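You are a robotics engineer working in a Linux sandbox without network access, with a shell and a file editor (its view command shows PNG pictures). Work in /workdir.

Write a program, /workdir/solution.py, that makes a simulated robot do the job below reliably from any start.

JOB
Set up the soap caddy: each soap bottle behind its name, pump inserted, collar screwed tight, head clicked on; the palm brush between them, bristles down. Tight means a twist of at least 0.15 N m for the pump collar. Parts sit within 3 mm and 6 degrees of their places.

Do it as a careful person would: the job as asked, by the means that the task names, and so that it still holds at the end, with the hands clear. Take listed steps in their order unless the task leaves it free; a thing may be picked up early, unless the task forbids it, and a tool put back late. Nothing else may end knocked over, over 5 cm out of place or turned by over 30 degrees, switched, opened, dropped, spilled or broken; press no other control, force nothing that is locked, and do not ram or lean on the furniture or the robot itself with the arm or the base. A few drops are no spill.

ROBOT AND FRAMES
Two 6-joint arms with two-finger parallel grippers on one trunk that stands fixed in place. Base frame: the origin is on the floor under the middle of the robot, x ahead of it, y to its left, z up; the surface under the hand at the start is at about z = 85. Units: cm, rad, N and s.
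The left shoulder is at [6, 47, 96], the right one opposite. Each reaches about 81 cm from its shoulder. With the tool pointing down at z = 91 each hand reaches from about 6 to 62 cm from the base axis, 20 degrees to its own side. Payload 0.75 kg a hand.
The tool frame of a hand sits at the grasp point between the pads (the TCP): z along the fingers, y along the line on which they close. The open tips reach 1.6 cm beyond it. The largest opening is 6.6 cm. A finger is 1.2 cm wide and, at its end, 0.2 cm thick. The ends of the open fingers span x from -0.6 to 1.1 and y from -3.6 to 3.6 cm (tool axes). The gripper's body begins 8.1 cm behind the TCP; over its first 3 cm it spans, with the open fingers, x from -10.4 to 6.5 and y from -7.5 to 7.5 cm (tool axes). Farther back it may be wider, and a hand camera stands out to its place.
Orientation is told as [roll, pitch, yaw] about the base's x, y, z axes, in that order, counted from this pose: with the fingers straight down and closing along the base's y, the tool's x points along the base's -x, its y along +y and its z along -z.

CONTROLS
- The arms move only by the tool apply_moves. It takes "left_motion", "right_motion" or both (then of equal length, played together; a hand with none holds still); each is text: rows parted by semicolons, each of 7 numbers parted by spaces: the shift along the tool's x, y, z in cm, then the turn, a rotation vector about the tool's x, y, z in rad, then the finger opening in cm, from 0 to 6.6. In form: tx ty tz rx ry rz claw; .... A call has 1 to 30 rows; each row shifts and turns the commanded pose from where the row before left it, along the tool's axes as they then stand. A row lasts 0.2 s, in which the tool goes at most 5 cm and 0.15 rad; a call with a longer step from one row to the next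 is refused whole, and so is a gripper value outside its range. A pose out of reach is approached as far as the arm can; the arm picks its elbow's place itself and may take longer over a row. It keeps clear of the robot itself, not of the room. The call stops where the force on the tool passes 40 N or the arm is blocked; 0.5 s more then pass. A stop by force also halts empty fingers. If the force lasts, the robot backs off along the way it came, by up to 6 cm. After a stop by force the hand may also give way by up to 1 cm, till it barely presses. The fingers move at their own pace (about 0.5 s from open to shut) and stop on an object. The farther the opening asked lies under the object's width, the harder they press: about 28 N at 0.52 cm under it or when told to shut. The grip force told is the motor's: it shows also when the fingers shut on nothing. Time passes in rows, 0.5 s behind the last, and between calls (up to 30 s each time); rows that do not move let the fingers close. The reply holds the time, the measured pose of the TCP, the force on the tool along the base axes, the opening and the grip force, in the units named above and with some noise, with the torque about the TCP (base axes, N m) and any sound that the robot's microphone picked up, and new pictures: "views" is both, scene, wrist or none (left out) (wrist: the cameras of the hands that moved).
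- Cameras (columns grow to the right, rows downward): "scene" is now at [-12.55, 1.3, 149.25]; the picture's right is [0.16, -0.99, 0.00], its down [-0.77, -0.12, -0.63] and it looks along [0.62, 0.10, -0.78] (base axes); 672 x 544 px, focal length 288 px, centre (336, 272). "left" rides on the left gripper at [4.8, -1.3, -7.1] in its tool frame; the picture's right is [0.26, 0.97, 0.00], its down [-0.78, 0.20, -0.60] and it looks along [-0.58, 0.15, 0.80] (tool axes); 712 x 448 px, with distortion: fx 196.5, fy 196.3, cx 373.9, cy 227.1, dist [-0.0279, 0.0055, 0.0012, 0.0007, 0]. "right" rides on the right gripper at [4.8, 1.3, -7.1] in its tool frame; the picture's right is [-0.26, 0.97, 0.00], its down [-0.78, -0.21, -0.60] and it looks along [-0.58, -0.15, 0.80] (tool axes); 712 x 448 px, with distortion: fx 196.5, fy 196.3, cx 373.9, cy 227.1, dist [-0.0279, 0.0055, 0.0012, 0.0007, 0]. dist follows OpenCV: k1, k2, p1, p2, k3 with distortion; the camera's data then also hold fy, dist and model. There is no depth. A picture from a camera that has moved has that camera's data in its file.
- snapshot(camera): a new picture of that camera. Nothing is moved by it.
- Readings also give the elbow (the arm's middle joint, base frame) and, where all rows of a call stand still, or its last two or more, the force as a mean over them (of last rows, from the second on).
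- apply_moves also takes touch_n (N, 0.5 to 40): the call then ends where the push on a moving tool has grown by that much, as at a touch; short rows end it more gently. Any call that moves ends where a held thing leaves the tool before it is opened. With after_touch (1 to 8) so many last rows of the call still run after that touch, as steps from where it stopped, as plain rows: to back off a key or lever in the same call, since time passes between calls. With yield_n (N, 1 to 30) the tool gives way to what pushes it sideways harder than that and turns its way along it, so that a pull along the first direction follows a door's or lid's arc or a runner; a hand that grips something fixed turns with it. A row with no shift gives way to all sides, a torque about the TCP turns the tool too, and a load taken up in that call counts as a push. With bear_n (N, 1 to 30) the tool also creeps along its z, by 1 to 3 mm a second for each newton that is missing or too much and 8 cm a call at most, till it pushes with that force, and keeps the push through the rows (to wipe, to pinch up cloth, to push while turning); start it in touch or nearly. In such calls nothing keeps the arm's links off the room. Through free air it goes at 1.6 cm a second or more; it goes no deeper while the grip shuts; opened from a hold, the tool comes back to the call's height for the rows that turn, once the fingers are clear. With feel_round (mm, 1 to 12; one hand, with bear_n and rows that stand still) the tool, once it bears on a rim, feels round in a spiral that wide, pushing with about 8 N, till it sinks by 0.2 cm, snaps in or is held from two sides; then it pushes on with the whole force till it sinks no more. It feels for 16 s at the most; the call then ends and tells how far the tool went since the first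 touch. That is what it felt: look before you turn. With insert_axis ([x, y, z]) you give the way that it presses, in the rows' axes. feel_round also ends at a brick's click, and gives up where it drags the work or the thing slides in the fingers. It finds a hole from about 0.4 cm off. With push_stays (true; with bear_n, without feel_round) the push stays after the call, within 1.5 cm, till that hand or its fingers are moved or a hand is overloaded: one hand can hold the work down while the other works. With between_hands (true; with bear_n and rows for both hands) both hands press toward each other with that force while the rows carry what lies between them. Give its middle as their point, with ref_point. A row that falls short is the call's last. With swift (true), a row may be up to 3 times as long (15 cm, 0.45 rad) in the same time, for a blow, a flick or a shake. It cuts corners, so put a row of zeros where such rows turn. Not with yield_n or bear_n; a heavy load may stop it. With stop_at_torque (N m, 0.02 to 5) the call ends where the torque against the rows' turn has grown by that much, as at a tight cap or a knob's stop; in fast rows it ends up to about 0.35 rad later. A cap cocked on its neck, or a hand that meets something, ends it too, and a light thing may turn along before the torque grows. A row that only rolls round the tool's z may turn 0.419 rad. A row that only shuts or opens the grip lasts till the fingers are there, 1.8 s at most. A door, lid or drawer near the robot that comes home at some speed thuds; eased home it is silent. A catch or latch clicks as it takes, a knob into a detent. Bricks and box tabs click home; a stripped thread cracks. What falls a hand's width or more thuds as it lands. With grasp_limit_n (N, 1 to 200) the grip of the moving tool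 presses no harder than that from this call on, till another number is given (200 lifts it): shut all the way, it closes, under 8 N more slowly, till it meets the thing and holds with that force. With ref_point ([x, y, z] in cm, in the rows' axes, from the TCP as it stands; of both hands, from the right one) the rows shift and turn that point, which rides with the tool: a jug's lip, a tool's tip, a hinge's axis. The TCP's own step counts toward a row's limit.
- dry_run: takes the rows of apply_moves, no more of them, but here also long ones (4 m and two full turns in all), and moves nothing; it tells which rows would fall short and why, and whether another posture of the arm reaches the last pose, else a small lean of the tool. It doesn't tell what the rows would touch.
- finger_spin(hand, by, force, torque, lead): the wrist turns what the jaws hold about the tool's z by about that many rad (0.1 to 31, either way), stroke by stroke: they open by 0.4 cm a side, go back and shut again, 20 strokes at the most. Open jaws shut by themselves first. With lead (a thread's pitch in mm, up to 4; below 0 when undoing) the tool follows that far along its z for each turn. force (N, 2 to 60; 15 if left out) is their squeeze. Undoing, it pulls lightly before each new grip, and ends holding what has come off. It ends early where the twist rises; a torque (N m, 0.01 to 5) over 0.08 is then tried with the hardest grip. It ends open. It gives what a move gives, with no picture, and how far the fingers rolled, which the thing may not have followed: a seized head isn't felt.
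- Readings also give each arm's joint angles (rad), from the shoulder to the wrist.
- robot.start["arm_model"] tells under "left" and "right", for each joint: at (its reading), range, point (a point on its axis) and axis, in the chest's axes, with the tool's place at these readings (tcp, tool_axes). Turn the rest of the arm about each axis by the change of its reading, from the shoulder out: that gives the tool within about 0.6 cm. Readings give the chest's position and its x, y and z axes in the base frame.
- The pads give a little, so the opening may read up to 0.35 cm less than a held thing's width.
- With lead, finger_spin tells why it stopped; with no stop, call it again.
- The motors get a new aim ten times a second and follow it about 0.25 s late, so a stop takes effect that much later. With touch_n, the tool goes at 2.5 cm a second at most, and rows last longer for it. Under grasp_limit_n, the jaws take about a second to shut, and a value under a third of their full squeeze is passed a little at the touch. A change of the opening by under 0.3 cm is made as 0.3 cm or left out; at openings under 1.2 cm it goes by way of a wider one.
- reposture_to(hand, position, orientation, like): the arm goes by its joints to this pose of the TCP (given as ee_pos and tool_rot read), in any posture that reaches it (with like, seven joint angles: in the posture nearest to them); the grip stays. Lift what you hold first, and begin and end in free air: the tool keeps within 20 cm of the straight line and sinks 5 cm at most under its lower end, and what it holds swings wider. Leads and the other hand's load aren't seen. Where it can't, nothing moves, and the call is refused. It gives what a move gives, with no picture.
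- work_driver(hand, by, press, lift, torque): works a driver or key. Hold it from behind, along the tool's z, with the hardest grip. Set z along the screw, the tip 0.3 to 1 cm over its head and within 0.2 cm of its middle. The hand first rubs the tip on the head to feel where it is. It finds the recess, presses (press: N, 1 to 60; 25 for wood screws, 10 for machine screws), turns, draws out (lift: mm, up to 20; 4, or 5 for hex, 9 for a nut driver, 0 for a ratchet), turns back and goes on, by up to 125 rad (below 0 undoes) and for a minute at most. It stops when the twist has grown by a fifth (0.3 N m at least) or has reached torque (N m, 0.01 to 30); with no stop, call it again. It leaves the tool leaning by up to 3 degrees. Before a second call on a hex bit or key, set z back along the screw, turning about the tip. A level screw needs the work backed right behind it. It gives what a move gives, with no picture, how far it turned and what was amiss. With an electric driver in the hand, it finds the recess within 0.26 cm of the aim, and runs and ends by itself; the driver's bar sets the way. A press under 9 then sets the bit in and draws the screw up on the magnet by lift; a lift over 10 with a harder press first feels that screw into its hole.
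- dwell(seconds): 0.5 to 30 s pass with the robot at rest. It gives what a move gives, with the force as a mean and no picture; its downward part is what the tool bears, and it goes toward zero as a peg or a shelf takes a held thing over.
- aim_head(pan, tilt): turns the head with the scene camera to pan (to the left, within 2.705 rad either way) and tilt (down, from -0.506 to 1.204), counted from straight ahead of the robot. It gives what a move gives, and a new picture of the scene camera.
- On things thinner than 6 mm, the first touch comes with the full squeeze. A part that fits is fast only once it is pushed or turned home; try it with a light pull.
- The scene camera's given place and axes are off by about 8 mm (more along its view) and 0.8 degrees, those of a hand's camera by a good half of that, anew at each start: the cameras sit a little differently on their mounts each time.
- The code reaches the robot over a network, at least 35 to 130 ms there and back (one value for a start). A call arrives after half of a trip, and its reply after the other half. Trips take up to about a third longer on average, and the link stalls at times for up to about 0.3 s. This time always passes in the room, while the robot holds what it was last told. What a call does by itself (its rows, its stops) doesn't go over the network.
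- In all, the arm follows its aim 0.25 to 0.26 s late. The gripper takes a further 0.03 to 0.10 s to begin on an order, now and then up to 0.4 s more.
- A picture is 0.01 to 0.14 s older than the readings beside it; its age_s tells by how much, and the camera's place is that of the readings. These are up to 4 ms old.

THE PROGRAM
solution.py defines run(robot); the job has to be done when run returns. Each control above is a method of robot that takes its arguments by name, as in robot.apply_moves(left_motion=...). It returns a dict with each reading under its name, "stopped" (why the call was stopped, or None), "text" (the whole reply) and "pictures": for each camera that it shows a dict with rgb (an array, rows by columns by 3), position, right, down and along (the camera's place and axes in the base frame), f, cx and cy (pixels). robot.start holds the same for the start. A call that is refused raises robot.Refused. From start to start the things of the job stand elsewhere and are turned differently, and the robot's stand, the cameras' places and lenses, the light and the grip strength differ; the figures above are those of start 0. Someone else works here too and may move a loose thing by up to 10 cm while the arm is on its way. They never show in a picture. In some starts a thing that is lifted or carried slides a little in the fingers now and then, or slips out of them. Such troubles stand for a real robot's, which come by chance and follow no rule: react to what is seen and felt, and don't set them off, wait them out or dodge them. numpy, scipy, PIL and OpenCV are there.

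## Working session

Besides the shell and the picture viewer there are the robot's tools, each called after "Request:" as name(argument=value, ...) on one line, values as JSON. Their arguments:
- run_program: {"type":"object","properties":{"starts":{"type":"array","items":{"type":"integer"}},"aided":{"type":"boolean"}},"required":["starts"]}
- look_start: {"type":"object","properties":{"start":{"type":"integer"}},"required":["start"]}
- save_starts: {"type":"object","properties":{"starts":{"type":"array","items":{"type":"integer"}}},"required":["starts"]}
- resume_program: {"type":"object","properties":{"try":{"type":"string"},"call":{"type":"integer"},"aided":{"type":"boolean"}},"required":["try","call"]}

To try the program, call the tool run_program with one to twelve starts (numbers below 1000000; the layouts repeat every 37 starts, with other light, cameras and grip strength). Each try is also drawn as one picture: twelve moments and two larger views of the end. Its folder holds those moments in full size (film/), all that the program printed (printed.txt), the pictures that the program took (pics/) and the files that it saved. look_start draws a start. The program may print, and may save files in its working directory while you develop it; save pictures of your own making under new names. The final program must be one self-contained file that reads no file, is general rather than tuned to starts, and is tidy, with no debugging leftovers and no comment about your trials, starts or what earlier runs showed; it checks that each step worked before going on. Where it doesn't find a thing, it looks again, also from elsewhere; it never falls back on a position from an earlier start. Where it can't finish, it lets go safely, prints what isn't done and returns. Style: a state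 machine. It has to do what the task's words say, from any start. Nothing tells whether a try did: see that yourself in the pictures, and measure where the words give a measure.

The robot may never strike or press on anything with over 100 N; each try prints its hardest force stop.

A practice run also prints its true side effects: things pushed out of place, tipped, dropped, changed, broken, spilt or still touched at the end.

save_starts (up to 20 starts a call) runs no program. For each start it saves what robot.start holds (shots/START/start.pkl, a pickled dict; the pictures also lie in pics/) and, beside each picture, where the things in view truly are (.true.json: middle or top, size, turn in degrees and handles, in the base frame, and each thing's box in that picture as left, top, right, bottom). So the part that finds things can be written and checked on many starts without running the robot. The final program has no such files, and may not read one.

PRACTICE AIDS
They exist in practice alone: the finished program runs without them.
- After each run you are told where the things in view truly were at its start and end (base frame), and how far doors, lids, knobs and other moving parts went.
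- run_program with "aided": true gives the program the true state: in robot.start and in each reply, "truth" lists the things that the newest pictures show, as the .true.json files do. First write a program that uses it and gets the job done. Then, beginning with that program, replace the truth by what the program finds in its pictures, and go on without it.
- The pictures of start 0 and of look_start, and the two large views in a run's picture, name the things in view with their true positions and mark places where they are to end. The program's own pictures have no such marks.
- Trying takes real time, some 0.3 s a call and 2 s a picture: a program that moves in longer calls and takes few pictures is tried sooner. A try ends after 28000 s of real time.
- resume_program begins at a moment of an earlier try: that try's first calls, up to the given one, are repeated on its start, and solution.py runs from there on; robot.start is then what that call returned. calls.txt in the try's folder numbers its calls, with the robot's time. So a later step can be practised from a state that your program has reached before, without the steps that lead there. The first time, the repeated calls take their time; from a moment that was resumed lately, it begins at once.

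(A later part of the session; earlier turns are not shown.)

Request:
run_program(starts=[1048,1049,1050,1051,1052,1053,1054,1055,1056,1057,1058,1059])

```text
start 1048: the program ran to its end; ended at 990 s after 589 calls; force stops 0; side effects: none; picture: runs/051_start1048/film.png
truly, at the start (base frame, cm): soap caddy middle [45.8, 9.3, 86.5], turned -103.0 degrees; dish soap bottle middle [38.4, 36.3, 90.8], turned 48.0 degrees; pump insert middle [34.5, -10.7, 91.9], turned -61.0 degrees; hand soap bottle middle [41.2, 27.2, 90.8], turned 165.0 degrees; pump insert middle [37.3, -15.6, 91.9], turned -61.0 degrees; palm brush middle [54.9, -15.1, 88.7], turned 3.0 degrees; pump collar middle [32.0, 8.9, 85.9], turned -119.0 degrees; pump head middle [34.5, 1.2, 86.1], turned -106.0 degrees; pump collar middle [33.6, 19.6, 85.9], turned -71.0 degrees; pump head middle [35.3, -3.9, 86.1], turned -95.0 degrees; pump stand middle [35.9, -13.2, 89.7], turned -61.0 degrees; scrubbing brush middle [60.7, 28.1, 89.2], turned -20.0 degrees; sink stopper middle [59.0, 40.0, 86.9], turned -90.0 degrees
truly, at the end (base frame, cm): soap caddy middle [45.8, 9.3, 86.5], turned -103.0 degrees; dish soap bottle middle [47.6, 16.6, 91.6], turned -6.0 degrees; pump insert middle [47.6, 16.6, 94.9], turned -71.0 degrees; hand soap bottle middle [44.1, 2.0, 91.6], turned 145.0 degrees; pump insert middle [44.1, 2.1, 94.9], turned -57.0 degrees; palm brush middle [45.9, 9.4, 89.5], turned 83.0 degrees; pump collar middle [47.6, 16.6, 97.1], turned -157.0 degrees; pump head middle [46.5, 17.3, 100.9], turned -121.0 degrees; pump collar middle [44.1, 2.0, 97.1], turned -63.0 degrees; pump head middle [43.0, 2.6, 100.9], turned -117.0 degrees; sink stopper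 middle [59.0, 40.0, 86.9], turned -90.0 degrees; pump stand middle [35.9, -13.2, 89.7], turned -60.0 degrees; scrubbing brush middle [60.7, 28.1, 89.2], turned -20.0 degrees
truly, parts that move: rice cooker heat dial turns from 210 (shut) to 0 (open) degrees: 210 at the start, 210 to 210 on the way, 210 at the end; left store cupboard door turns from 0 (shut) to 108 (open) degrees: 0 at the start, 0 to 0 on the way, 0 at the end; right store cupboard door turns from 0 (shut) to 108 (open) degrees: 0 at the start, 0 to 0 on the way, 0 at the end

start 1049: the program ran to its end; ended at 975 s after 603 calls; force stops 0; side effects: none; picture: runs/051_start1049/film.png
truly, at the start (base frame, cm): soap caddy middle [50.2, 7.6, 86.5], turned -95.0 degrees; dish soap bottle middle [41.4, 33.4, 90.8], turned 25.0 degrees; pump insert middle [54.5, -11.1, 91.9], turned -103.0 degrees; hand soap bottle middle [51.2, 24.8, 90.8], turned -90.0 degrees; pump insert middle [53.2, -16.6, 91.9], turned -103.0 degrees; palm brush middle [37.8, -16.3, 88.7], turned 32.0 degrees; pump collar middle [36.2, 12.4, 85.9], turned 179.0 degrees; pump head middle [39.4, 2.3, 86.1], turned 64.0 degrees; pump collar middle [41.8, 17.6, 85.9], turned 74.0 degrees; pump head middle [40.6, -9.0, 86.1], turned -171.0 degrees; pump stand middle [53.9, -13.8, 89.7], turned -103.0 degrees
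truly, at the end (base frame, cm): soap caddy middle [50.1, 7.6, 86.5], turned -96.0 degrees; dish soap bottle middle [50.9, 15.1, 91.6], turned 1.0 degrees; pump insert middle [50.8, 15.1, 94.9], turned -100.0 degrees; hand soap bottle middle [49.2, 0.2, 91.6], turned -112.0 degrees; pump insert middle [49.2, 0.2, 94.9], turned -118.0 degrees; palm brush middle [50.2, 7.6, 89.5], turned 102.0 degrees; pump collar middle [49.2, 0.2, 97.1], turned 154.0 degrees; pump head middle [52.0, 14.7, 100.8], turned 70.0 degrees; pump collar middle [50.9, 15.1, 97.1], turned 60.0 degrees; pump head middle [48.4, 1.1, 100.9], turned -140.0 degrees; sink stopper middle [64.0, 40.0, 86.9], turned -90.0 degrees; scrubbing brush middle [65.7, 28.1, 89.2], turned -20.0 degrees
truly, parts that move: rice cooker heat dial turns from 210 (shut) to 0 (open) degrees: 210 at the start, 210 to 210 on the way, 210 at the end; left store cupboard door turns from 0 (shut) to 108 (open) degrees: 0 at the start, 0 to 0 on the way, 0 at the end; right store cupboard door turns from 0 (shut) to 108 (open) degrees: 0 at the start, 0 to 0 on the way, 0 at the end

start 1050: the program ran to its end; ended at 2847 s after 1180 calls; force stops 2, the hardest at 44 N; side effects: sc collar0 on the floor; sc hand on the floor; sc pump1 on the floor; sc brush on the floor; picture: runs/051_start1050/film.png
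truly, at the start (base frame, cm): soap caddy middle [57.7, 0.6, 86.5], turned -92.0 degrees; dish soap bottle middle [52.2, 33.7, 90.8], turned -64.0 degrees; pump insert middle [47.9, -15.9, 91.9], turned -69.0 degrees; hand soap bottle middle [54.5, 19.7, 90.8], turned -105.0 degrees; pump insert middle [49.9, -21.1, 91.9], turned -69.0 degrees; palm brush middle [73.5, -25.2, 88.7], turned 178.0 degrees; pump collar middle [40.6, 8.8, 85.9], turned -96.0 degrees; pump head middle [46.2, -1.8, 86.1], turned -178.0 degrees; pump collar middle [46.1, 12.5, 85.9], turned -165.0 degrees; pump head middle [48.9, -8.3, 86.1], turned -102.0 degrees; pump stand middle [48.9, -18.5, 89.7], turned -69.0 degrees
truly, at the end (base frame, cm): soap caddy middle [47.7, 4.5, 86.5], turned -134.0 degrees; dish soap bottle middle [53.0, 9.9, 91.6], turned -157.0 degrees; pump insert middle [53.0, 9.9, 94.9], turned -104.0 degrees; palm brush middle [29.5, 17.2, 2.1], turned 71.0 degrees; pump head middle [53.0, 11.1, 100.9], turned -180.0 degrees; pump collar middle [53.0, 9.9, 97.1], turned 47.0 degrees; pump head middle [48.9, -8.3, 86.1], turned -102.0 degrees; pump stand middle [48.8, -18.3, 89.7], turned -70.0 degrees
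truly, parts that move: rice cooker heat dial turns from 210 (shut) to 0 (open) degrees: 210 at the start, 210 to 210 on the way, 210 at the end; left store cupboard door turns from 0 (shut) to 108 (open) degrees: 0 at the start, 0 to 0 on the way, 0 at the end; green box clasp turns from 0 (shut) to 150 (open) degrees: 14 at the start, 14 to 14 on the way, 14 at the end; right store cupboard door turns from 0 (shut) to 108 (open) degrees: 0 at the start, 0 to 0 on the way, 0 at the end
Setback in LET_GO: the hand bottle does not sit in its place
Setback in SEEK: no hand bottle is in sight
Setback in SEEK: no hand bottle is in sight
Setback in SEEK: no hand bottle is in sight
Setback in CARRY: the right hand has not arrived
Setback in CARRY: stopped in row 3 (right hand): the force on the tool passed its limit at 44 N (the readings are from after the stop); the commanded pose is now the measured one
Setback in CARRY: the brush has slid far in the fingers
Setback in SEAT: the brush has slid far in the fingers
Setback in CARRY: stopped in row 2 (left hand): the force on the tool passed its limit at 40 N (the readings are from after the stop); the commanded pose is now the measured one
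Setback in CARRY: the brush has slid far in the fingers
Not done: seat the hand bottle
Not done: seat the insert of the hand bottle
Not done: seat the collar of the hand bottle
Not done: tighten the collar of the hand bottle
Not done: seat the head of the hand bottle
Not done: click the head of the hand bottle
Not done: seat the brush

start 1051: the program ran to its end; ended at 1059 s after 619 calls; force stops 0; side effects: none; picture: runs/051_start1051/film.png
truly, at the start (base frame, cm): soap caddy middle [45.0, 9.8, 86.5], turned -77.0 degrees; dish soap bottle middle [39.9, 41.1, 90.8], turned -106.0 degrees; pump insert middle [48.0, -9.9, 91.9], turned -92.0 degrees; hand soap bottle middle [40.5, 32.5, 90.8], turned -64.0 degrees; pump insert middle [47.7, -15.5, 91.9], turned -92.0 degrees; palm brush middle [35.1, -12.9, 88.7], turned 156.0 degrees; pump collar middle [32.1, 16.6, 85.9], turned -168.0 degrees; pump head middle [34.3, 9.8, 86.1], turned -55.0 degrees; pump collar middle [31.7, 24.8, 85.9], turned -163.0 degrees; pump head middle [33.5, 1.8, 86.1], turned -101.0 degrees; pump stand middle [47.9, -12.7, 89.7], turned -92.0 degrees; scrubbing brush middle [60.7, 33.1, 89.2], turned -20.0 degrees; dish cloth middle [66.2, 6.8, 85.3], its own corners [[52.5, 19.0, 85.5], [53.8, -5.9, 85.3], [78.8, -5.0, 85.5], [77.7, 20.0, 85.4]], 100% lying open; sink stopper middle [59.0, 45.0, 86.9], turned -90.0 degrees
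truly, at the end (base frame, cm): soap caddy middle [44.9, 9.9, 86.5], turned -77.0 degrees; dish soap bottle middle [43.3, 17.2, 91.6], turned -142.0 degrees; pump insert middle [43.3, 17.2, 94.9], turned -174.0 degrees; hand soap bottle middle [46.6, 2.5, 91.6], turned -85.0 degrees; pump insert middle [46.6, 2.5, 94.9], turned -99.0 degrees; palm brush middle [44.9, 9.8, 89.5], turned -115.0 degrees; pump collar middle [43.3, 17.2, 97.1], turned 177.0 degrees; pump head middle [45.9, 3.4, 100.9], turned -141.0 degrees; pump collar middle [46.6, 2.5, 97.1], turned -46.0 degrees; pump head middle [42.5, 18.1, 100.9], turned -140.0 degrees; scrubbing brush middle [60.7, 33.1, 89.2], turned -20.0 degrees; sink stopper middle [59.0, 45.0, 86.9], turned -90.0 degrees; pump stand middle [47.9, -12.6, 89.7], turned -93.0 degrees
truly, parts that move: rice cooker heat dial turns from 210 (shut) to 0 (open) degrees: 210 at the start, 210 to 210 on the way, 210 at the end; left store cupboard door turns from 0 (shut) to 108 (open) degrees: 0 at the start, 0 to 0 on the way, 0 at the end; right store cupboard door turns from 0 (shut) to 108 (open) degrees: 0 at the start, 0 to 0 on the way, 0 at the end

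start 1052: the program ran to its end; ended at 952 s after 574 calls; force stops 0; side effects: none; picture: runs/051_start1052/film.png
truly, at the start (base frame, cm): soap caddy middle [50.7, 4.3, 86.5], turned -104.0 degrees; dish soap bottle middle [40.5, 43.9, 90.8], turned 73.0 degrees; pump insert middle [56.9, -16.4, 91.9], turned -115.0 degrees; hand soap bottle middle [50.4, 21.6, 90.8], turned -98.0 degrees; pump insert middle [54.5, -21.4, 91.9], turned -115.0 degrees; palm brush middle [45.1, -14.6, 88.7], turned -10.0 degrees; pump collar middle [37.6, 16.2, 85.9], turned 154.0 degrees; pump head middle [36.9, 4.3, 86.1], turned -65.0 degrees; pump collar middle [42.1, 28.3, 85.9], turned 61.0 degrees; pump head middle [40.2, -4.5, 86.1], turned -88.0 degrees; pump stand middle [55.7, -18.9, 89.7], turned -115.0 degrees
truly, at the end (base frame, cm): soap caddy middle [50.7, 4.0, 86.5], turned -104.0 degrees; dish soap bottle middle [52.6, 11.3, 91.6], turned 32.0 degrees; pump insert middle [48.9, -3.4, 94.9], turned -96.0 degrees; hand soap bottle middle [48.9, -3.3, 91.6], turned -134.0 degrees; pump insert middle [52.5, 11.4, 94.9], turned -67.0 degrees; palm brush middle [50.8, 4.0, 89.5], turned -50.0 degrees; pump collar middle [52.6, 11.3, 97.1], turned 141.0 degrees; pump head middle [51.6, 12.2, 100.9], turned -131.0 degrees; pump collar middle [48.9, -3.3, 97.1], turned -79.0 degrees; pump head middle [48.1, -4.3, 100.9], turned -40.0 degrees; pump stand middle [55.7, -18.9, 89.7], turned -115.0 degrees; sink stopper middle [64.0, 40.0, 86.9], turned -90.0 degrees; scrubbing brush middle [65.7, 28.1, 89.2], turned -20.0 degrees
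truly, parts that move: rice cooker heat dial turns from 210 (shut) to 0 (open) degrees: 210 at the start, 210 to 210 on the way, 210 at the end; left store cupboard door turns from 0 (shut) to 108 (open) degrees: 0 at the start, 0 to 0 on the way, 0 at the end; right store cupboard door turns from 0 (shut) to 108 (open) degrees: 0 at the start, 0 to 0 on the way, 0 at the end

start 1053: the program ran to its end; ended at 1088 s after 633 calls; force stops 0; side effects: none; picture: runs/051_start1053/film.png
truly, at the start (base frame, cm): soap caddy middle [50.5, 15.5, 86.5], turned -96.0 degrees; dish soap bottle middle [38.7, 41.7, 90.8], turned -36.0 degrees; pump insert middle [49.8, -7.5, 91.9], turned -91.0 degrees; hand soap bottle middle [47.5, 33.9, 90.8], turned 100.0 degrees; pump insert middle [49.6, -13.1, 91.9], turned -91.0 degrees; palm brush middle [37.1, -11.8, 88.7], turned 50.0 degrees; pump collar middle [39.3, 14.6, 85.9], turned -104.0 degrees; pump head middle [39.5, 4.0, 86.1], turned -88.0 degrees; pump collar middle [36.2, 29.3, 85.9], turned -130.0 degrees; pump head middle [38.2, -2.2, 86.1], turned 164.0 degrees; pump stand middle [49.7, -10.3, 89.7], turned -91.0 degrees; scrubbing brush middle [65.7, 33.1, 89.2], turned -20.0 degrees
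truly, at the end (base frame, cm): soap caddy middle [50.4, 15.3, 86.5], turned -96.0 degrees; dish soap bottle middle [51.2, 22.7, 91.6], turned -65.0 degrees; hand soap bottle middle [49.7, 7.7, 91.6], turned 67.0 degrees; pump insert middle [49.8, 7.8, 94.9], turned -101.0 degrees; palm brush middle [50.4, 15.4, 89.5], turned 120.0 degrees; pump collar middle [49.7, 7.7, 97.1], turned -118.0 degrees; pump head middle [50.1, 23.3, 100.9], turned -120.0 degrees; pump collar middle [51.2, 22.7, 97.1], turned 27.0 degrees; pump head middle [48.8, 8.6, 100.8], turned -131.0 degrees; scrubbing brush middle [65.7, 33.1, 89.2], turned -20.0 degrees; sink stopper middle [64.0, 45.0, 86.9], turned -90.0 degrees; pump stand middle [49.7, -10.4, 89.7], turned -91.0 degrees
truly, parts that move: rice cooker heat dial turns from 210 (shut) to 0 (open) degrees: 210 at the start, 210 to 210 on the way, 210 at the end; left store cupboard door turns from 0 (shut) to 108 (open) degrees: 0 at the start, 0 to 0 on the way, 0 at the end; right store cupboard door turns from 0 (shut) to 108 (open) degrees: 0 at the start, 0 to 0 on the way, 0 at the end

start 1054: the program ran to its end; ended at 5962 s after 1455 calls; force stops 8, the hardest at 47 N; side effects: sc pump0 on the floor; picture: runs/051_start1054/film.png
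truly, at the start (base frame, cm): soap caddy middle [53.1, 12.8, 86.5], turned -89.0 degrees; dish soap bottle middle [49.8, 39.9, 90.8], turned -17.0 degrees; pump insert middle [53.5, -11.3, 91.9], turned -101.0 degrees; hand soap bottle middle [55.1, 30.6, 90.8], turned -65.0 degrees; pump insert middle [52.5, -16.8, 91.9], turned -101.0 degrees; palm brush middle [43.3, -12.7, 88.7], turned -95.0 degrees; pump collar middle [43.5, 17.7, 85.9], turned -92.0 degrees; pump head middle [43.0, 9.2, 86.1], turned -66.0 degrees; pump collar middle [43.0, 30.1, 85.9], turned -57.0 degrees; pump head middle [43.7, -2.1, 86.1], turned -85.0 degrees; pump stand middle [53.0, -14.0, 89.7], turned -101.0 degrees
truly, at the end (base frame, cm): soap caddy middle [57.3, 14.0, 86.5], turned -78.0 degrees; dish soap bottle middle [55.7, 21.3, 91.6], turned -78.0 degrees; hand soap bottle middle [58.9, 6.6, 91.6], turned -10.0 degrees; pump insert middle [55.8, 21.3, 94.9], turned -71.0 degrees; palm brush middle [57.2, 14.0, 89.5], turned 143.0 degrees; pump collar middle [43.8, 17.0, 85.9], turned -76.0 degrees; pump head middle [43.0, 9.2, 86.1], turned -66.0 degrees; pump collar middle [43.0, 30.1, 85.9], turned -57.0 degrees; pump head middle [43.7, -2.1, 86.1], turned -85.0 degrees; pump stand middle [53.8, -14.3, 89.7], turned -89.0 degrees
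truly, parts that move: rice cooker heat dial turns from 210 (shut) to 0 (open) degrees: 210 at the start, 210 to 210 on the way, 210 at the end; left store cupboard door turns from 0 (shut) to 108 (open) degrees: 0 at the start, 0 to 0 on the way, 0 at the end; green box clasp turns from 0 (shut) to 150 (open) degrees: 14 at the start, 14 to 14 on the way, 14 at the end; steel cooking tweezers arm turns from 0 (shut) to 3 (open) degrees: 0.1 at the start, 0.1 to 0.1 on the way, 0.1 at the end; right store cupboard door turns from 0 (shut) to 108 (open) degrees: -0 at the start, -0 to -0 on the way, -0 at the end
Setback in CARRY: the insert has slid far in the fingers
Setback in SEEK: no insert is in sight
Setback in PICK: stopped in row 2 (left hand): the force on the tool passed its limit at 42 N (the readings are from after the stop); the commanded pose is now the measured one
Setback in PICK: stopped in row 2 (left hand): the force on the tool passed its limit at 44 N (the readings are from after the stop); the commanded pose is now the measured one
Setback in PICK: stopped in row 2 (left hand): the force on the tool passed its limit at 42 N (the readings are from after the stop); the commanded pose is now the measured one
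Setback in PICK: stopped in row 1 (left hand): the force on the tool passed its limit at 40 N (the readings are from after the stop); the commanded pose is now the measured one
Setback in PICK: stopped in row 2 (left hand): the force on the tool passed its limit at 44 N (the readings are from after the stop); the commanded pose is now the measured one
Setback in PICK: stopped in row 1 (left hand): the force on the tool passed its limit at 47 N (the readings are from after the stop); the commanded pose is now the measured one
Setback in PICK: stopped in row 1 (left hand): the force on the tool passed its limit at 40 N (the readings are from after the stop); the commanded pose is now the measured one
Setback in PICK: stopped in row 2 (left hand): the force on the tool passed its limit at 44 N (the readings are from after the stop); the commanded pose is now the measured one
Setback in PICK: the dish bottle is not where it was seen
Setback in PICK: the dish bottle is not where it was seen
Setback in SEEK: no dish bottle is in sight
Setback in SEEK: no insert is in sight
Setback in SEEK: no insert is in sight
Setback in SEEK: no insert is in sight
Setback in SEEK: no insert is in sight
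Setback in PICK: the brush is not where it was seen
Not done: seat the collar of the dish bottle
Not done: tighten the collar of the dish bottle
Not done: seat the insert of the hand bottle
Not done: seat the collar of the hand bottle
Not done: tighten the collar of the hand bottle
Not done: seat the head of the dish bottle
Not done: click the head of the dish bottle
Not done: seat the head of the hand bottle
Not done: click the head of the hand bottle

start 1055: the program ran to its end; ended at 919 s after 554 calls; force stops 0; side effects: none; picture: runs/051_start1055/film.png
truly, at the start (base frame, cm): soap caddy middle [46.9, 7.6, 86.5], turned -94.0 degrees; dish soap bottle middle [40.3, 40.2, 90.8], turned 63.0 degrees; pump insert middle [34.5, -11.2, 91.9], turned -57.0 degrees; hand soap bottle middle [36.7, 24.5, 90.8], turned -74.0 degrees; pump insert middle [37.5, -15.9, 91.9], turned -57.0 degrees; palm brush middle [48.1, -24.5, 88.7], turned 70.0 degrees; pump collar middle [31.6, 9.4, 85.9], turned 52.0 degrees; pump head middle [32.3, 1.2, 86.1], turned -102.0 degrees; pump collar middle [38.9, 13.4, 85.9], turned -79.0 degrees; pump head middle [36.5, -3.8, 86.1], turned -84.0 degrees; pump stand middle [36.0, -13.6, 89.7], turned -57.0 degrees; scrubbing brush middle [60.7, 28.1, 89.2], turned -20.0 degrees
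truly, at the end (base frame, cm): soap caddy middle [46.7, 7.3, 86.5], turned -95.0 degrees; dish soap bottle middle [47.5, 14.8, 91.6], turned 26.0 degrees; pump insert middle [47.4, 14.7, 94.9], turned -50.0 degrees; hand soap bottle middle [46.1, -0.2, 91.6], turned -88.0 degrees; pump insert middle [46.1, -0.1, 94.9], turned -52.0 degrees; palm brush middle [46.7, 7.3, 89.5], turned 40.0 degrees; pump collar middle [47.5, 14.8, 97.1], turned 56.0 degrees; pump head middle [46.5, 15.5, 100.9], turned -131.0 degrees; pump collar middle [46.1, -0.2, 97.1], turned -110.0 degrees; pump head middle [45.0, 0.3, 100.9], turned -110.0 degrees; pump stand middle [36.1, -13.6, 89.7], turned -56.0 degrees; sink stopper middle [59.0, 40.0, 86.9], turned -90.0 degrees; scrubbing brush middle [60.7, 28.1, 89.2], turned -20.0 degrees
truly, parts that move: rice cooker heat dial turns from 210 (shut) to 0 (open) degrees: 210 at the start, 210 to 210 on the way, 210 at the end; right store cupboard door turns from 0 (shut) to 108 (open) degrees: 0 at the start, 0 to 0 on the way, 0 at the end

start 1056: the program ran to its end; ended at 1006 s after 611 calls; force stops 0; side effects: none; picture: runs/051_start1056/film.png
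truly, at the start (base frame, cm): soap caddy middle [45.0, 10.7, 86.5], turned -94.0 degrees; dish soap bottle middle [35.5, 45.0, 90.8], turned 117.0 degrees; pump insert middle [44.5, -7.4, 91.9], turned -71.0 degrees; hand soap bottle middle [32.0, 35.4, 90.8], turned 60.0 degrees; pump insert middle [46.3, -12.7, 91.9], turned -71.0 degrees; palm brush middle [33.8, -4.4, 88.7], turned 20.0 degrees; pump collar middle [36.6, 15.5, 85.9], turned -92.0 degrees; pump head middle [30.8, 14.0, 86.1], turned -93.0 degrees; pump collar middle [38.5, 27.0, 85.9], turned -66.0 degrees; pump head middle [32.2, 8.4, 86.1], turned -70.0 degrees; pump stand middle [45.4, -10.1, 89.7], turned -71.0 degrees; scrubbing brush middle [60.7, 33.1, 89.2], turned -20.0 degrees
truly, at the end (base frame, cm): soap caddy middle [44.9, 10.5, 86.5], turned -94.0 degrees; dish soap bottle middle [45.5, 17.9, 91.6], turned 87.0 degrees; pump insert middle [45.5, 18.0, 94.9], turned -67.0 degrees; hand soap bottle middle [44.4, 2.9, 91.6], turned 39.0 degrees; pump insert middle [44.4, 3.0, 94.9], turned 18.0 degrees; palm brush middle [44.9, 10.5, 89.5], turned 71.0 degrees; pump collar middle [45.5, 17.9, 97.1], turned -128.0 degrees; pump head middle [44.6, 18.8, 100.9], turned -130.0 degrees; pump collar middle [44.4, 2.9, 97.1], turned -82.0 degrees; pump head middle [43.7, 3.9, 100.8], turned -139.0 degrees; scrubbing brush middle [60.7, 33.1, 89.2], turned -20.0 degrees; sink stopper middle [59.0, 45.0, 86.9], turned -90.0 degrees; pump stand middle [45.4, -9.9, 89.7], turned -71.0 degrees
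truly, parts that move: rice cooker heat dial turns from 210 (shut) to 0 (open) degrees: 210 at the start, 210 to 210 on the way, 210 at the end; left store cupboard door turns from 0 (shut) to 108 (open) degrees: 0 at the start, 0 to 0 on the way, 0 at the end; right store cupboard door turns from 0 (shut) to 108 (open) degrees: 0 at the start, 0 to 0 on the way, 0 at the end

start 1057: the program ran to its end; ended at 1078 s after 593 calls; force stops 0; side effects: none; picture: runs/051_start1057/film.png
truly, at the start (base frame, cm): soap caddy middle [50.0, 1.1, 86.5], turned -105.0 degrees; dish soap bottle middle [45.2, 30.4, 90.8], turned 35.0 degrees; pump insert middle [53.4, -21.1, 91.9], turned -89.0 degrees; hand soap bottle middle [37.7, 21.3, 90.8], turned -102.0 degrees; pump insert middle [53.5, -26.7, 91.9], turned -89.0 degrees; palm brush middle [41.5, -20.1, 88.7], turned -72.0 degrees; pump collar middle [37.2, 6.7, 85.9], turned -135.0 degrees; pump head middle [36.5, -0.9, 86.1], turned -83.0 degrees; pump collar middle [45.7, 18.6, 85.9], turned 106.0 degrees; pump head middle [39.4, -7.3, 86.1], turned -83.0 degrees; pump stand middle [53.5, -23.9, 89.7], turned -89.0 degrees; scrubbing brush middle [65.7, 23.1, 89.2], turned -20.0 degrees
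truly, at the end (base frame, cm): soap caddy middle [49.9, 0.9, 86.5], turned -104.0 degrees; dish soap bottle middle [51.7, 8.2, 91.6], turned 19.0 degrees; pump insert middle [48.0, -6.3, 94.9], turned -69.0 degrees; hand soap bottle middle [48.0, -6.3, 91.6], turned -4.0 degrees; palm brush middle [49.9, 1.0, 89.5], turned -124.0 degrees; pump collar middle [51.7, 8.2, 97.1], turned -152.0 degrees; pump head middle [50.8, 9.1, 100.9], turned -131.0 degrees; pump collar middle [48.0, -6.3, 97.1], turned 2.0 degrees; pump head middle [47.1, -7.1, 100.9], turned -49.0 degrees; pump stand middle [53.4, -24.0, 89.7], turned -89.0 degrees; sink stopper middle [64.0, 35.0, 86.9], turned -90.0 degrees
truly, parts that move: rice cooker heat dial turns from 210 (shut) to 0 (open) degrees: 210 at the start, 210 to 210 on the way, 210 at the end; left store cupboard door turns from 0 (shut) to 108 (open) degrees: 0 at the start, 0 to 0 on the way, 0 at the end; green box clasp turns from 0 (shut) to 150 (open) degrees: 14 at the start, 14 to 14 on the way, 14 at the end; right store cupboard door turns from 0 (shut) to 108 (open) degrees: 0 at the start, 0 to 0 on the way, 0 at the end
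Setback in PICK: the head is not where it was seen

start 1058: the program ran to its end; ended at 1040 s after 619 calls; force stops 0; side effects: none; picture: runs/051_start1058/film.png
truly, at the start (base frame, cm): soap caddy middle [46.4, 17.4, 86.5], turned -82.0 degrees; dish soap bottle middle [33.7, 43.8, 90.8], turned 136.0 degrees; pump insert middle [50.7, -6.1, 91.9], turned -113.0 degrees; hand soap bottle middle [43.9, 36.0, 90.8], turned 141.0 degrees; pump insert middle [48.5, -11.3, 91.9], turned -113.0 degrees; palm brush middle [38.0, -12.5, 88.7], turned -45.0 degrees; pump collar middle [34.7, 21.1, 85.9], turned 83.0 degrees; pump head middle [32.8, 11.7, 86.1], turned -102.0 degrees; pump collar middle [32.7, 28.5, 85.9], turned -119.0 degrees; pump head middle [34.9, 6.5, 86.1], turned -80.0 degrees; pump stand middle [49.6, -8.7, 89.7], turned -113.0 degrees; scrubbing brush middle [60.7, 38.1, 89.2], turned -20.0 degrees
truly, at the end (base frame, cm): soap caddy middle [46.3, 17.2, 86.5], turned -82.0 degrees; dish soap bottle middle [45.3, 24.6, 91.6], turned 136.0 degrees; hand soap bottle middle [47.5, 9.7, 91.6], turned 106.0 degrees; pump insert middle [47.5, 9.7, 94.9], turned -160.0 degrees; palm brush middle [46.5, 17.1, 89.5], turned -6.0 degrees; pump collar middle [45.3, 24.6, 97.1], turned 112.0 degrees; pump head middle [44.3, 25.2, 100.9], turned -122.0 degrees; pump collar middle [47.5, 9.7, 97.1], turned -146.0 degrees; pump head middle [46.6, 10.5, 100.9], turned -132.0 degrees; scrubbing brush middle [60.7, 38.1, 89.2], turned -20.0 degrees; sink stopper middle [59.0, 50.0, 86.9], turned -90.0 degrees
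truly, parts that move: rice cooker heat dial turns from 210 (shut) to 0 (open) degrees: 210 at the start, 210 to 210 on the way, 210 at the end; left store cupboard door turns from 0 (shut) to 108 (open) degrees: 0 at the start, 0 to 0 on the way, 0 at the end; right store cupboard door turns from 0 (shut) to 108 (open) degrees: 0 at the start, 0 to 0 on the way, 0 at the end
Setback in CARRY: the seat of the dish bottle is not where it was seen

start 1059: the program ran to its end; ended at 922 s after 532 calls; force stops 0; side effects: none; picture: runs/051_start1059/film.png
truly, at the start (base frame, cm): soap caddy middle [46.5, 7.0, 86.5], turned -79.0 degrees; dish soap bottle middle [40.1, 36.5, 90.8], turned -139.0 degrees; pump insert middle [36.2, -11.1, 91.9], turned -85.0 degrees; hand soap bottle middle [38.7, 24.9, 90.8], turned -76.0 degrees; pump insert middle [36.7, -16.7, 91.9], turned -85.0 degrees; palm brush middle [36.7, -26.9, 88.7], turned -75.0 degrees; pump collar middle [36.5, 11.3, 85.9], turned 130.0 degrees; pump head middle [34.8, 3.8, 86.1], turned -78.0 degrees; pump collar middle [46.2, 25.6, 85.9], turned -57.0 degrees; pump head middle [32.3, -2.8, 86.1], turned -41.0 degrees; pump stand middle [36.4, -13.9, 89.7], turned -85.0 degrees; scrubbing brush middle [60.7, 28.1, 89.2], turned -20.0 degrees; sink stopper middle [59.0, 40.0, 86.9], turned -90.0 degrees; dish cloth middle [66.2, 1.8, 85.3], its own corners [[52.5, 14.0, 85.5], [53.8, -10.9, 85.3], [78.8, -10.0, 85.5], [77.7, 15.0, 85.4]], 100% lying open
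truly, at the end (base frame, cm): soap caddy middle [46.5, 6.8, 86.5], turned -79.0 degrees; dish soap bottle middle [45.1, 14.1, 91.6], turned -172.0 degrees; pump insert middle [45.2, 14.1, 94.9], turned -44.0 degrees; hand soap bottle middle [47.9, -0.5, 91.6], turned -95.0 degrees; pump insert middle [47.9, -0.5, 94.9], turned -80.0 degrees; palm brush middle [46.5, 6.7, 89.5], turned -85.0 degrees; pump collar middle [45.1, 14.1, 97.1], turned 108.0 degrees; pump head middle [44.1, 14.7, 100.9], turned -120.0 degrees; pump collar middle [47.9, -0.5, 97.1], turned -123.0 degrees; pump head middle [48.8, -1.2, 100.8], turned 51.0 degrees; pump stand middle [36.4, -13.8, 89.7], turned -84.0 degrees; sink stopper middle [59.0, 40.0, 86.9], turned -90.0 degrees; scrubbing brush middle [60.7, 28.1, 89.2], turned -20.0 degrees
truly, parts that move: rice cooker heat dial turns from 210 (shut) to 0 (open) degrees: 210 at the start, 210 to 210 on the way, 210 at the end; left store cupboard door turns from 0 (shut) to 108 (open) degrees: 0 at the start, 0 to 0 on the way, 0 at the end; right store cupboard door turns from 0 (shut) to 108 (open) degrees: 0 at the start, 0 to 0 on the way, 0 at the end
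```

View /workdir/runs/051_start1050/film.png

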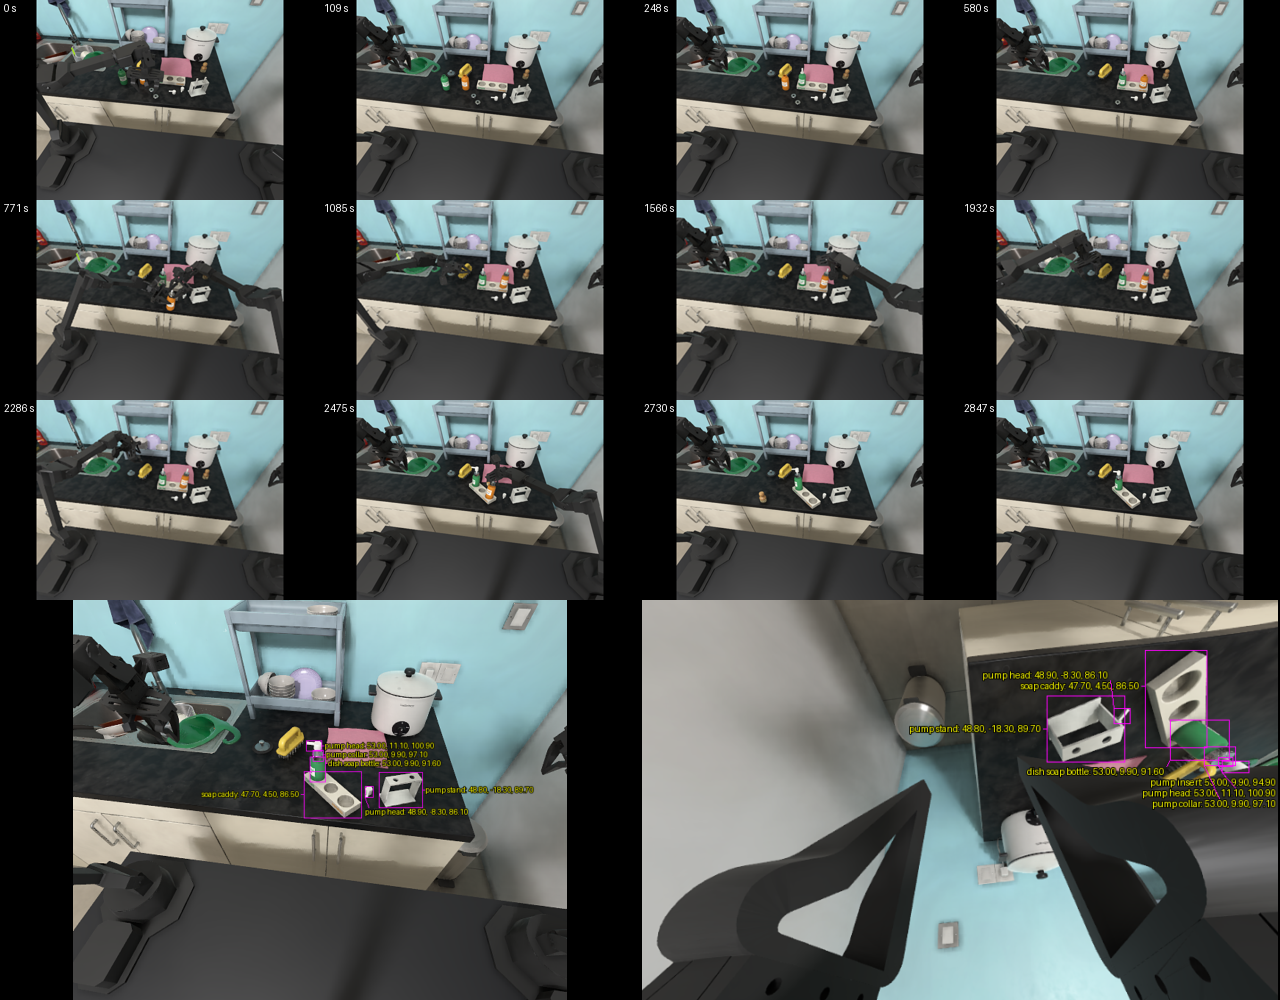

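```bash
cd /workdir && ls dev && cat dev/build.sh && cat dev/res.sh && wc -l dev/*.py | tail -80 && head -c 1500 runs/051_start1050/calls.txt
```

```text
all.py
build.sh
cam.py
devlib.py
drops.py
e1.py
e10.py
e11.py
e2.py
e3.py
e4.py
e5.py
e6.py
e7.py
e8.py
e9.py
ed.py
ends.py
ends039.png
ends048.png
ends050.png
ends_048.py
ends_050.py
far.py
far039.png
final_v1.py
final_v2.py
g.png
g2.png
grid.py
harness.py
hit.py
holds
inject.py
kin.py
lay.py
lib0.py
lint.py
m1.png
mont.py
off.py
oldall.py
pr.py
reach.py
res.sh
resume.txt
seq.png
seq.py
seq1002.png
seq1003.png
src_v1
t1.py
t10.py
t11.py
t12.py
t13.py
t14.py
t15.py
t16.py
t17.py
t18.py
t19.py
t2.py
t20.py
t21.py
t22.py
t23.py
t3.py
t4.py
t5.py
t6.py
t7.py
t8.py
t9.py
tab.py
tilt.py
u1.py
u10.py
u11.py
u12.py
u13.py
u14.py
u15.py
u16.py
u2.py
u3.py
u4.py
u5.py
u6.py
u7.py
u8.py
u9.py
v1.py
v2.py
v3.py
v4.py
v4.txt
vis.py
w1.py
w2.py
w3.py
w4.py
w5.pkl
w5.py
w6.py
w7.py
w8.py
w9.py
x1.py
x10.py
x2.py
x3.py
x4.py
x5.py
x6.py
x7.py
x8.py
x9.py
y1.py
y2.py
y3.py
y4.py
y5.py
y5a.txt
y5b.txt
y6.py
y7.py
y8.py
z1.npy
z1.py
z2.py
z3.py
z3_0.pkl
z3_0raw.pkl
z3_1.pkl
z3_1raw.pkl
z4.py
#!/bin/bash
# build.sh [python lines appended]   |  build.sh final
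cd /workdir; cat src/*.py dev/devlib.py dev/harness.py > dev/all.py
if [ "$1" = final ]; then cat src/*.py > solution.py; else (cat dev/all.py; for a in "$@"; do echo "$a"; done) > solution.py; fi
python3 -m py_compile solution.py
#!/bin/bash
# res.sh run call STATE [python lines]
cd /workdir; d=$(ls -d runs/$1); f=$(ls $d/job_$2.$3.pkl) || exit 1; echo /workdir/$f > dev/resume.txt; shift 3
bash dev/build.sh "RESUMING = True" "$@"; echo $d
    10 dev/reach.py
    11 dev/seq.py
    18 dev/t1.py
    21 dev/t10.py
    20 dev/t11.py
    12 dev/t12.py
    23 dev/t13.py
    16 dev/t14.py
    26 dev/t15.py
    13 dev/t16.py
    45 dev/t17.py
    15 dev/t18.py
    25 dev/t19.py
    20 dev/t2.py
    22 dev/t20.py
    23 dev/t21.py
    32 dev/t22.py
    15 dev/t23.py
    35 dev/t3.py
    38 dev/t4.py
    25 dev/t5.py
    46 dev/t6.py
     9 dev/t7.py
    49 dev/t8.py
    13 dev/t9.py
     9 dev/tab.py
    12 dev/tilt.py
     6 dev/u1.py
     6 dev/u10.py
     4 dev/u11.py
     8 dev/u12.py
     5 dev/u13.py
     6 dev/u14.py
    14 dev/u15.py
    14 dev/u16.py
     6 dev/u2.py
    11 dev/u3.py
     9 dev/u4.py
     6 dev/u5.py
     8 dev/u6.py
     8 dev/u7.py
     6 dev/u8.py
    19 dev/u9.py
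     8 dev/v1.py
    12 dev/v2.py
    16 dev/v3.py
    40 dev/v4.py
    46 dev/vis.py
    12 dev/w1.py
     8 dev/w2.py
    13 dev/w3.py
    26 dev/w4.py
    46 dev/w5.py
    14 dev/w6.py
    15 dev/w7.py
    19 dev/w8.py
    27 dev/w9.py
    11 dev/x1.py
    32 dev/x10.py
    25 dev/x2.py
    19 dev/x3.py
    10 dev/x4.py
    26 dev/x5.py
    17 dev/x6.py
    27 dev/x7.py
     7 dev/x8.py
    38 dev/x9.py
    16 dev/y1.py
    27 dev/y2.py
    15 dev/y3.py
    14 dev/y4.py
    11 dev/y5.py
    18 dev/y6.py
    14 dev/y7.py
    11 dev/y8.py
    28 dev/z1.py
     7 dev/z2.py
    27 dev/z3.py
     6 dev/z4.py
 10193 total
1 3.1 s apply_moves
2 5.9 s apply_moves
3 7.1 s aim_head
4 18.5 s apply_moves
5 19.3 s apply_moves
6 20.7 s apply_moves
7 21.5 s apply_moves
8 24.2 s apply_moves
9 25.0 s apply_moves
10 28.2 s apply_moves
11 29.0 s apply_moves
12 34.0 s apply_moves
13 34.8 s apply_moves
14 40.1 s apply_moves
15 40.9 s apply_moves
16 43.9 s apply_moves
17 44.7 s apply_moves
18 47.7 s apply_moves
19 48.5 s apply_moves
20 54.4 s apply_moves
21 55.2 s apply_moves
22 59.8 s apply_moves
23 63.9 s apply_moves
24 64.7 s apply_moves
25 66.9 s apply_moves
26 67.7 s apply_moves
27 70.5 s apply_moves
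28 71.3 s apply_moves
29 76.0 s apply_moves
30 76.8 s apply_moves
31 80.0 s apply_moves
32 80.8 s apply_moves
33 83.7 s apply_moves
34 84.5 s apply_moves
35 86.7 s apply_moves
36 87.5 s apply_moves
37 94.2 s apply_moves
38 95.8 s apply_moves
39 96.7 s apply_moves
40 100.5 s apply_moves
41 101.3 s apply_moves
42 105.9 s apply_moves
43 108.9 s snapshot
44 116.5 s snapshot
45 119.9 s apply_moves
46 120.7 s apply_moves
47 123.3 s apply_moves
48 124.1 s apply_moves
49 125.1 s apply_moves
50 126.5 s apply_moves
51 127.3 s apply_moves
52 129.1 s apply_moves
53 130.4 s apply_moves
54 131.2 s apply_moves
55 132.6 s apply_moves
56 136.7 s apply_moves
57 137.5 s apply_moves
58 139.4 s apply_moves
59 140.2 s apply_moves
60 141.4 s apply_moves
61 142.2 s apply_moves
62 143.4 s apply_moves
63 144.4 s apply_moves
64 145.4 s apply_moves
65 146.8 s apply_moves
66 148.2 s apply_moves
67 149.7 s apply_moves
68 151.1 s apply_mo
```

```bash
cd /workdir && wc src/*.py dev/devlib.py dev/harness.py && cat dev/harness.py dev/devlib.py
```

```text
   199   1022   7871 src/a_geometry.py
   257   1620  13760 src/b_arm.py
   377   2529  20057 src/c_things.py
   108    718   6306 src/d_calib.py
   355   2467  19352 src/e_plan.py
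   248   1752  13867 src/f_scene.py
   747   3906  37190 src/g_job.py
    88    718   5391 dev/devlib.py
    89    658   5467 dev/harness.py
  2468  15390 129261 total


# ---- development harness
import io, os, traceback, zlib
class _P(pickle.Pickler):
    def persistent_id(s, o):
        if isinstance(o, Rec): return ('robot',)
        if isinstance(o, Shape): return ('shape', next(k for k, v in SHAPES.items() if v is o))
        if isinstance(o, type) and globals().get(o.__name__) is o and o.__module__ == View.__module__: return ('class', o.__name__)
class _U(pickle.Unpickler):
    def persistent_load(s, k):
        return s.robot if k[0] == 'robot' else SHAPES[k[1]] if k[0] == 'shape' else globals()[k[1]]
def _vget(s):
    d = {k: v for k, v in s.__dict__.items() if k not in ('colour', 'channels', 'rgb', 'free')}
    d['_png'] = cv2.imencode('.jpg', s.rgb, [1, 97])[1]; d['_free'] = cv2.imencode('.png', np.uint8(s.free))[1]; return d
def _vset(s, d):
    s.rgb = cv2.imdecode(d.pop('_png'), 1); s.free = np.float32(cv2.imdecode(d.pop('_free'), 0)); s.__dict__.update(d)
    s.colour = cv2.GaussianBlur(s.rgb * d.get('gain', np.float32(1)), (0, 0), 0.7); s.channels = {}
View.__getstate__, View.__setstate__ = _vget, _vset
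Arm.whites = None
def _aset(s, d): s.__dict__.update({'whites': [], **d})
Arm.__setstate__ = _aset
Arm.__getstate__ = lambda s: {k: v for k, v in s.__dict__.items() if k != 'reply'}
def dump(o, path):
    with open(path, 'wb') as f: _P(f).dump(o)
def undump(path, robot=None):
    u = _U(open(path, 'rb')); u.robot = robot; return u.load()
def true_foot(t):
    k = KINDS[t['name']]; c = np.array(t['centre'], float)
    if k == 'head': a = np.radians(t['yaw'] - 90); c = c - 1.2 * np.array([np.cos(a), np.sin(a), 0])
    return np.r_[c[:2], t['foot_top_z'][0]]
def versus(rep, th):
    ts = [t for t in rep.get('truth') or [] if KINDS.get(t['name']) == th.kind]
    if not ts: return ''
    t = min(ts, key=lambda t: norm(true_foot(t) - th.foot)); e = np.r_[(th.middle() - true_foot(t))[:2], th.foot[2] - true_foot(t)[2]] * 10
    if norm(e) > 130: return f'{th.kind}:?'
    yaw = ''
    if th.kind in ('caddy', 'stand', 'head'):
        p = 360 if th.kind == 'head' else 180
        yaw = ' y%.0f' % ((np.degrees(np.arctan2(th.axes[1, 0], th.axes[0, 0])) - t['yaw'] + (90 if th.kind == 'head' else 0) + p / 2) % p - p / 2)
    return f"{th.kind}:{e[0]:.1f},{e[1]:.1f},{e[2]:.1f}{yaw}" + (f" t{t.get('tilt')}" if (t.get('tilt') or 0) > 1.5 else '')
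def spy(owner, name, after):
    old = getattr(owner, name) if isinstance(owner, type) else owner[name]
    def new(*a, **k):
        r = old(*a, **k); after(r, *a, **k); return r
    setattr(owner, name, new) if isinstance(owner, type) else owner.__setitem__(name, new)
R = None
def say(*a): log(f'  [{R.n if R else 0}]', *a)
def install(robot):
    global R
    R = robot
    spy(Scene, 'locate', lambda r, s, th, views: say('locate', r, len(views), *[versus(R.seen, t) for t in s.lineage(th)]))
    spy(Scene, 'refine', lambda r, s, th, v: say('refine', versus(R.seen, th)))
    spy(Scene, 'take_stock', lambda r, s, v: say('stock', *[versus(R.seen, t) for t in s.things()]))
    spy(Job, 'check_hold', lambda r, j, a, v: say('hold', a.gap, bool(j.likeness), versus(R.seen, j.scene.held), 'tilt %.1f' % np.degrees(j.scene.held.tilt())))
    spy(Job, 'lower', lambda r, j, a, p, ax: say('lower', round(r, 2), 'xy', (a.pose()[0] - p)[:2], 'F', a.force))
    spy(Job, 'press', lambda r, j, a, p, ax: say('press', r, 'F', a.force, 'off', a.pose()[0] - p, round(angle_between(ax, a.pose()[1]), 3)))
    spy(Arm, 'follow', lambda r, a, path, rest=0, touching=False, push=0: push and say('follow', a.name, a.pose()[0].round(2), 'yaw %.0f' % np.degrees(np.arctan2(*a.pose()[1][1::-1, 1])), a.gap, 'F', a.force, 'T', a.torque, a.partner.torque, a.heard))
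    spy(Job, 'inspect', lambda r, j, a, p: say('inspect', np.round(r, 2), versus(R.seen, p)))
    spy(Arm, 'grip', lambda r, a, o: say('grip', a.name, o, a.gap))
    spy(globals(), 'name_evidence', lambda r, *a: say('names', round(r, 3)))
    if VERBOSE: spy(globals(), 'fit', lambda r, th, views, *a, **k: say('   fit', round(r[0], 2), len(views), versus(R.seen, r[1])))
VERBOSE = True
def run(robot):
    robot = Rec(robot); install(robot)
    resume = open('/workdir/dev/resume.txt').read().split() if RESUMING else None
    if resume:
        job, first = undump(resume[0], robot); robot.n = int(os.path.basename(resume[0]).split('_')[1].split('.')[0])
        for a in job.arms: a.read(robot.start)
        first = State[resume[1] if len(resume) > 1 else first]
    else:
        job, first = Job(robot), None
    t0 = time.process_time()
    for st in State:
        name = st.name.lower()
        if hasattr(Job, name):
            def wrapped(self, old=getattr(Job, name), st=st):
                log(f'[{robot.n}] {st.name} {self.step or ""} t={robot.last.get("clock")} cpu={time.process_time() - t0:.0f}')
                if st.name not in ('PLAN',): dump((self, st.name), f'job_{robot.n}.{st.name}.pkl')
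                if STOP(self, st): return State.DONE
                try: return old(self)
                except (Setback, robot.Refused) as e:
                    log('  SETBACK', e, [f'{f.name}:{f.lineno}' for f in traceback.extract_tb(e.__traceback__)][1:]); raise
            setattr(Job, name, wrapped)
    try: job.run(first) if first else job.run()
    except Exception: log(traceback.format_exc()); print(traceback.format_exc()[-700:])
    log(f'end [{robot.n}] t={robot.last.get("clock")} cpu={time.process_time() - t0:.0f}')
RESUMING = False
STOP = lambda job, st: False


import pickle, time
np.set_printoptions(precision=3, suppress=True, linewidth=170)
def log(*a): print(*a, file=open('log.txt', 'a'))
class Rec:
    def __init__(s, robot):
        s._r = robot; s.start = robot.start; s.Refused = robot.Refused; s.n = 0; s.last = s.seen = robot.start; s.f = open('rec.pkl', 'wb'); s.dump('start', {}, robot.start)
    def dump(s, name, kw, rep):
        r = dict(rep); r['pictures'] = {c: {k: v for k, v in p.items() if k != 'rgb'} for c, p in (rep.get('pictures') or {}).items()}
        pickle.dump((s.n, name, kw, r), s.f); s.f.flush()
    def __getattr__(s, name):
        def call(**kw):
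            rep = getattr(s._r, name)(**kw); s.n += 1; s.dump(name, kw, rep); s.last = rep
            if rep.get('pictures'): s.seen = rep
            return rep
        return call
def things(rep, name):
    return sorted([t for t in rep['truth'] if name in t['name']], key=lambda t: -t['centre'][1])
def save_state(arms, extra=None, name='state.pkl'):
    pickle.dump(([{k: v for k, v in a.__dict__.items() if k not in ('robot', 'reply')} for a in arms], extra), open(name, 'wb'))
def load_state(robot, path):
    st, extra = pickle.load(open(path, 'rb')); arms = []
    for d in st:
        a = Arm.__new__(Arm); a.__dict__.update(d); a.robot = robot; arms.append(a)
        if robot: a.read(robot.start)
    return arms, extra
def load_rec(run):
    import glob, os
    out = []; f = open(run + '/rec.pkl', 'rb')
    try:
        while True: out.append(pickle.load(f))
    except EOFError: pass
    files = {c: sorted(glob.glob(f'{run}/pics/*_{c}.png'), key=lambda p: int(os.path.basename(p).split('_')[0])) for c in ('left', 'right', 'scene')}
    used = dict.fromkeys(files, 0)
    for n, name, kw, rep in out:
        for c, p in rep['pictures'].items():
            p['file'] = files[c][used[c]] if used[c] < len(files[c]) else None; used[c] += 1
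    return out
def rec_reply(entry):
    n, name, kw, rep = entry; rep = dict(rep)
    rep['pictures'] = {c: dict(p, rgb=cv2.imread(p['file'])[..., ::-1].copy()) for c, p in rep['pictures'].items()}
    return rep
def tr(t): return {k: v for k, v in t.items() if k not in ('box', 'name')}
def state(a, tag=''):
    p, ax = a.pose()
    log(f'[{a.robot.n}] {tag:10s}', a.name[0], p.round(2), 'gap', a.gap, 'gf', a.reply[a.name + '_finger_force'], 'F', a.force, 'T', a.reply[a.name + '_ft_torque'], (a.reply['stopped'] or '')[:70], a.reply.get('sound', '') or '')
def truth(robot, *names):
    rep = robot.snapshot(camera='scene')
    for n in names:
        for t in things(rep, n): log('   ', t['name'], t['centre'], 'yaw', t.get('yaw'), 'tilt', t.get('tilt'), t['foot_top_z'], {k: v for k, v in t.items() if k not in ('name', 'centre', 'yaw', 'tilt', 'foot_top_z', 'size', 'box')} or '')
    return rep
def hole(caddy, k): return np.r_[caddy[:2] + 7.5 * k * np.array([np.cos(caddy[2]), np.sin(caddy[2])]), 85.4]
def brief(robot, near, *names):
    rep = robot.snapshot(camera='scene'); out = ''
    for n in names:
        ts = things(rep, n)
        if not ts: out += f' | {n} unseen'; continue
        t = min(ts, key=lambda t: norm(np.array(t['centre'][:2]) - near[:2])); out += f" | {n} {t['centre']} y{t.get('yaw'):.0f} t{t.get('tilt')} {t['foot_top_z']}"
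    log('     ', out); return rep
KINDS = {'soap caddy': 'caddy', 'pump stand': 'stand', 'dish soap bottle': 'dish bottle', 'hand soap bottle': 'hand bottle', 'pump insert': 'insert', 'pump collar': 'collar', 'pump head': 'head', 'palm brush': 'brush', 'scrubbing brush': 'scrubber'}
def true_things(ts):
    out = []
    for t in ts:
        if t['name'] in KINDS:
            k = KINDS[t['name']]; yaw = np.radians(t['yaw'] - (90 if k == 'head' else 0)); ax = about_z(yaw)
            out.append(Thing(k, np.r_[t['centre'][:2], t['foot_top_z'][0]] - (1.2 * ax[:, 0] if k == 'head' else 0), ax))
    return out
def closeup(v, thing, others=(), size=300, span=None, gam=.7, centre=None):
    """upright virtual view of a thing with its outline"""
    c = thing.on_axis(thing.shape.height / 2) if centre is None else centre; span = span or max(thing.shape.height / 2, thing.shape.radius) * 1.25
    z = unit(c - v.position); x = unit(cross(z, UP)); y = cross(z, x); U, V = np.meshgrid(np.linspace(-span, span, size), np.linspace(-span, span, size))
    px = v.project(c + U[..., None] * x + V[..., None] * y).astype(np.float32)
    im = (255 * (cv2.remap(v.rgb, px[..., 0], px[..., 1], cv2.INTER_CUBIC) / 255.) ** gam).astype(np.uint8)[..., ::-1].copy()
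    p = thing.outline(v, others)[0]; p = p[v.sees(p)]; d = p - v.position; d = d * (norm(c - v.position) / (d @ z))[:, None]
    for a, b in zip(d @ x, d @ y): cv2.circle(im, (int(((a + span) / 2 / span * (size - 1)) * 16), int(((b + span) / 2 / span * (size - 1)) * 16)), 12, (0, 0, 255), -1, cv2.LINE_AA, 4)
    return im
def sheet(ims, cols, name='/workdir/dev/g.png'):
    ims = list(ims) + [0 * ims[0]] * (-len(ims) % cols)
    cv2.imwrite(name, np.vstack([np.hstack(ims[k:k + cols]) for k in range(0, len(ims), cols)]))

class Still:
    def __init__(s, start): s.start = start
def old_arms(run='/workdir/runs/009_start1'):
    st, caddy = pickle.load(open(run + '/state.pkl', 'rb')); start = rec_reply(load_rec(run)[0]); arms = []
    for d in st:
        a = Arm(Still(start), d['name']); a.errors = d['errors']; a.given_mount = d['given_mount']; arms.append(a)
    return arms, caddy
```

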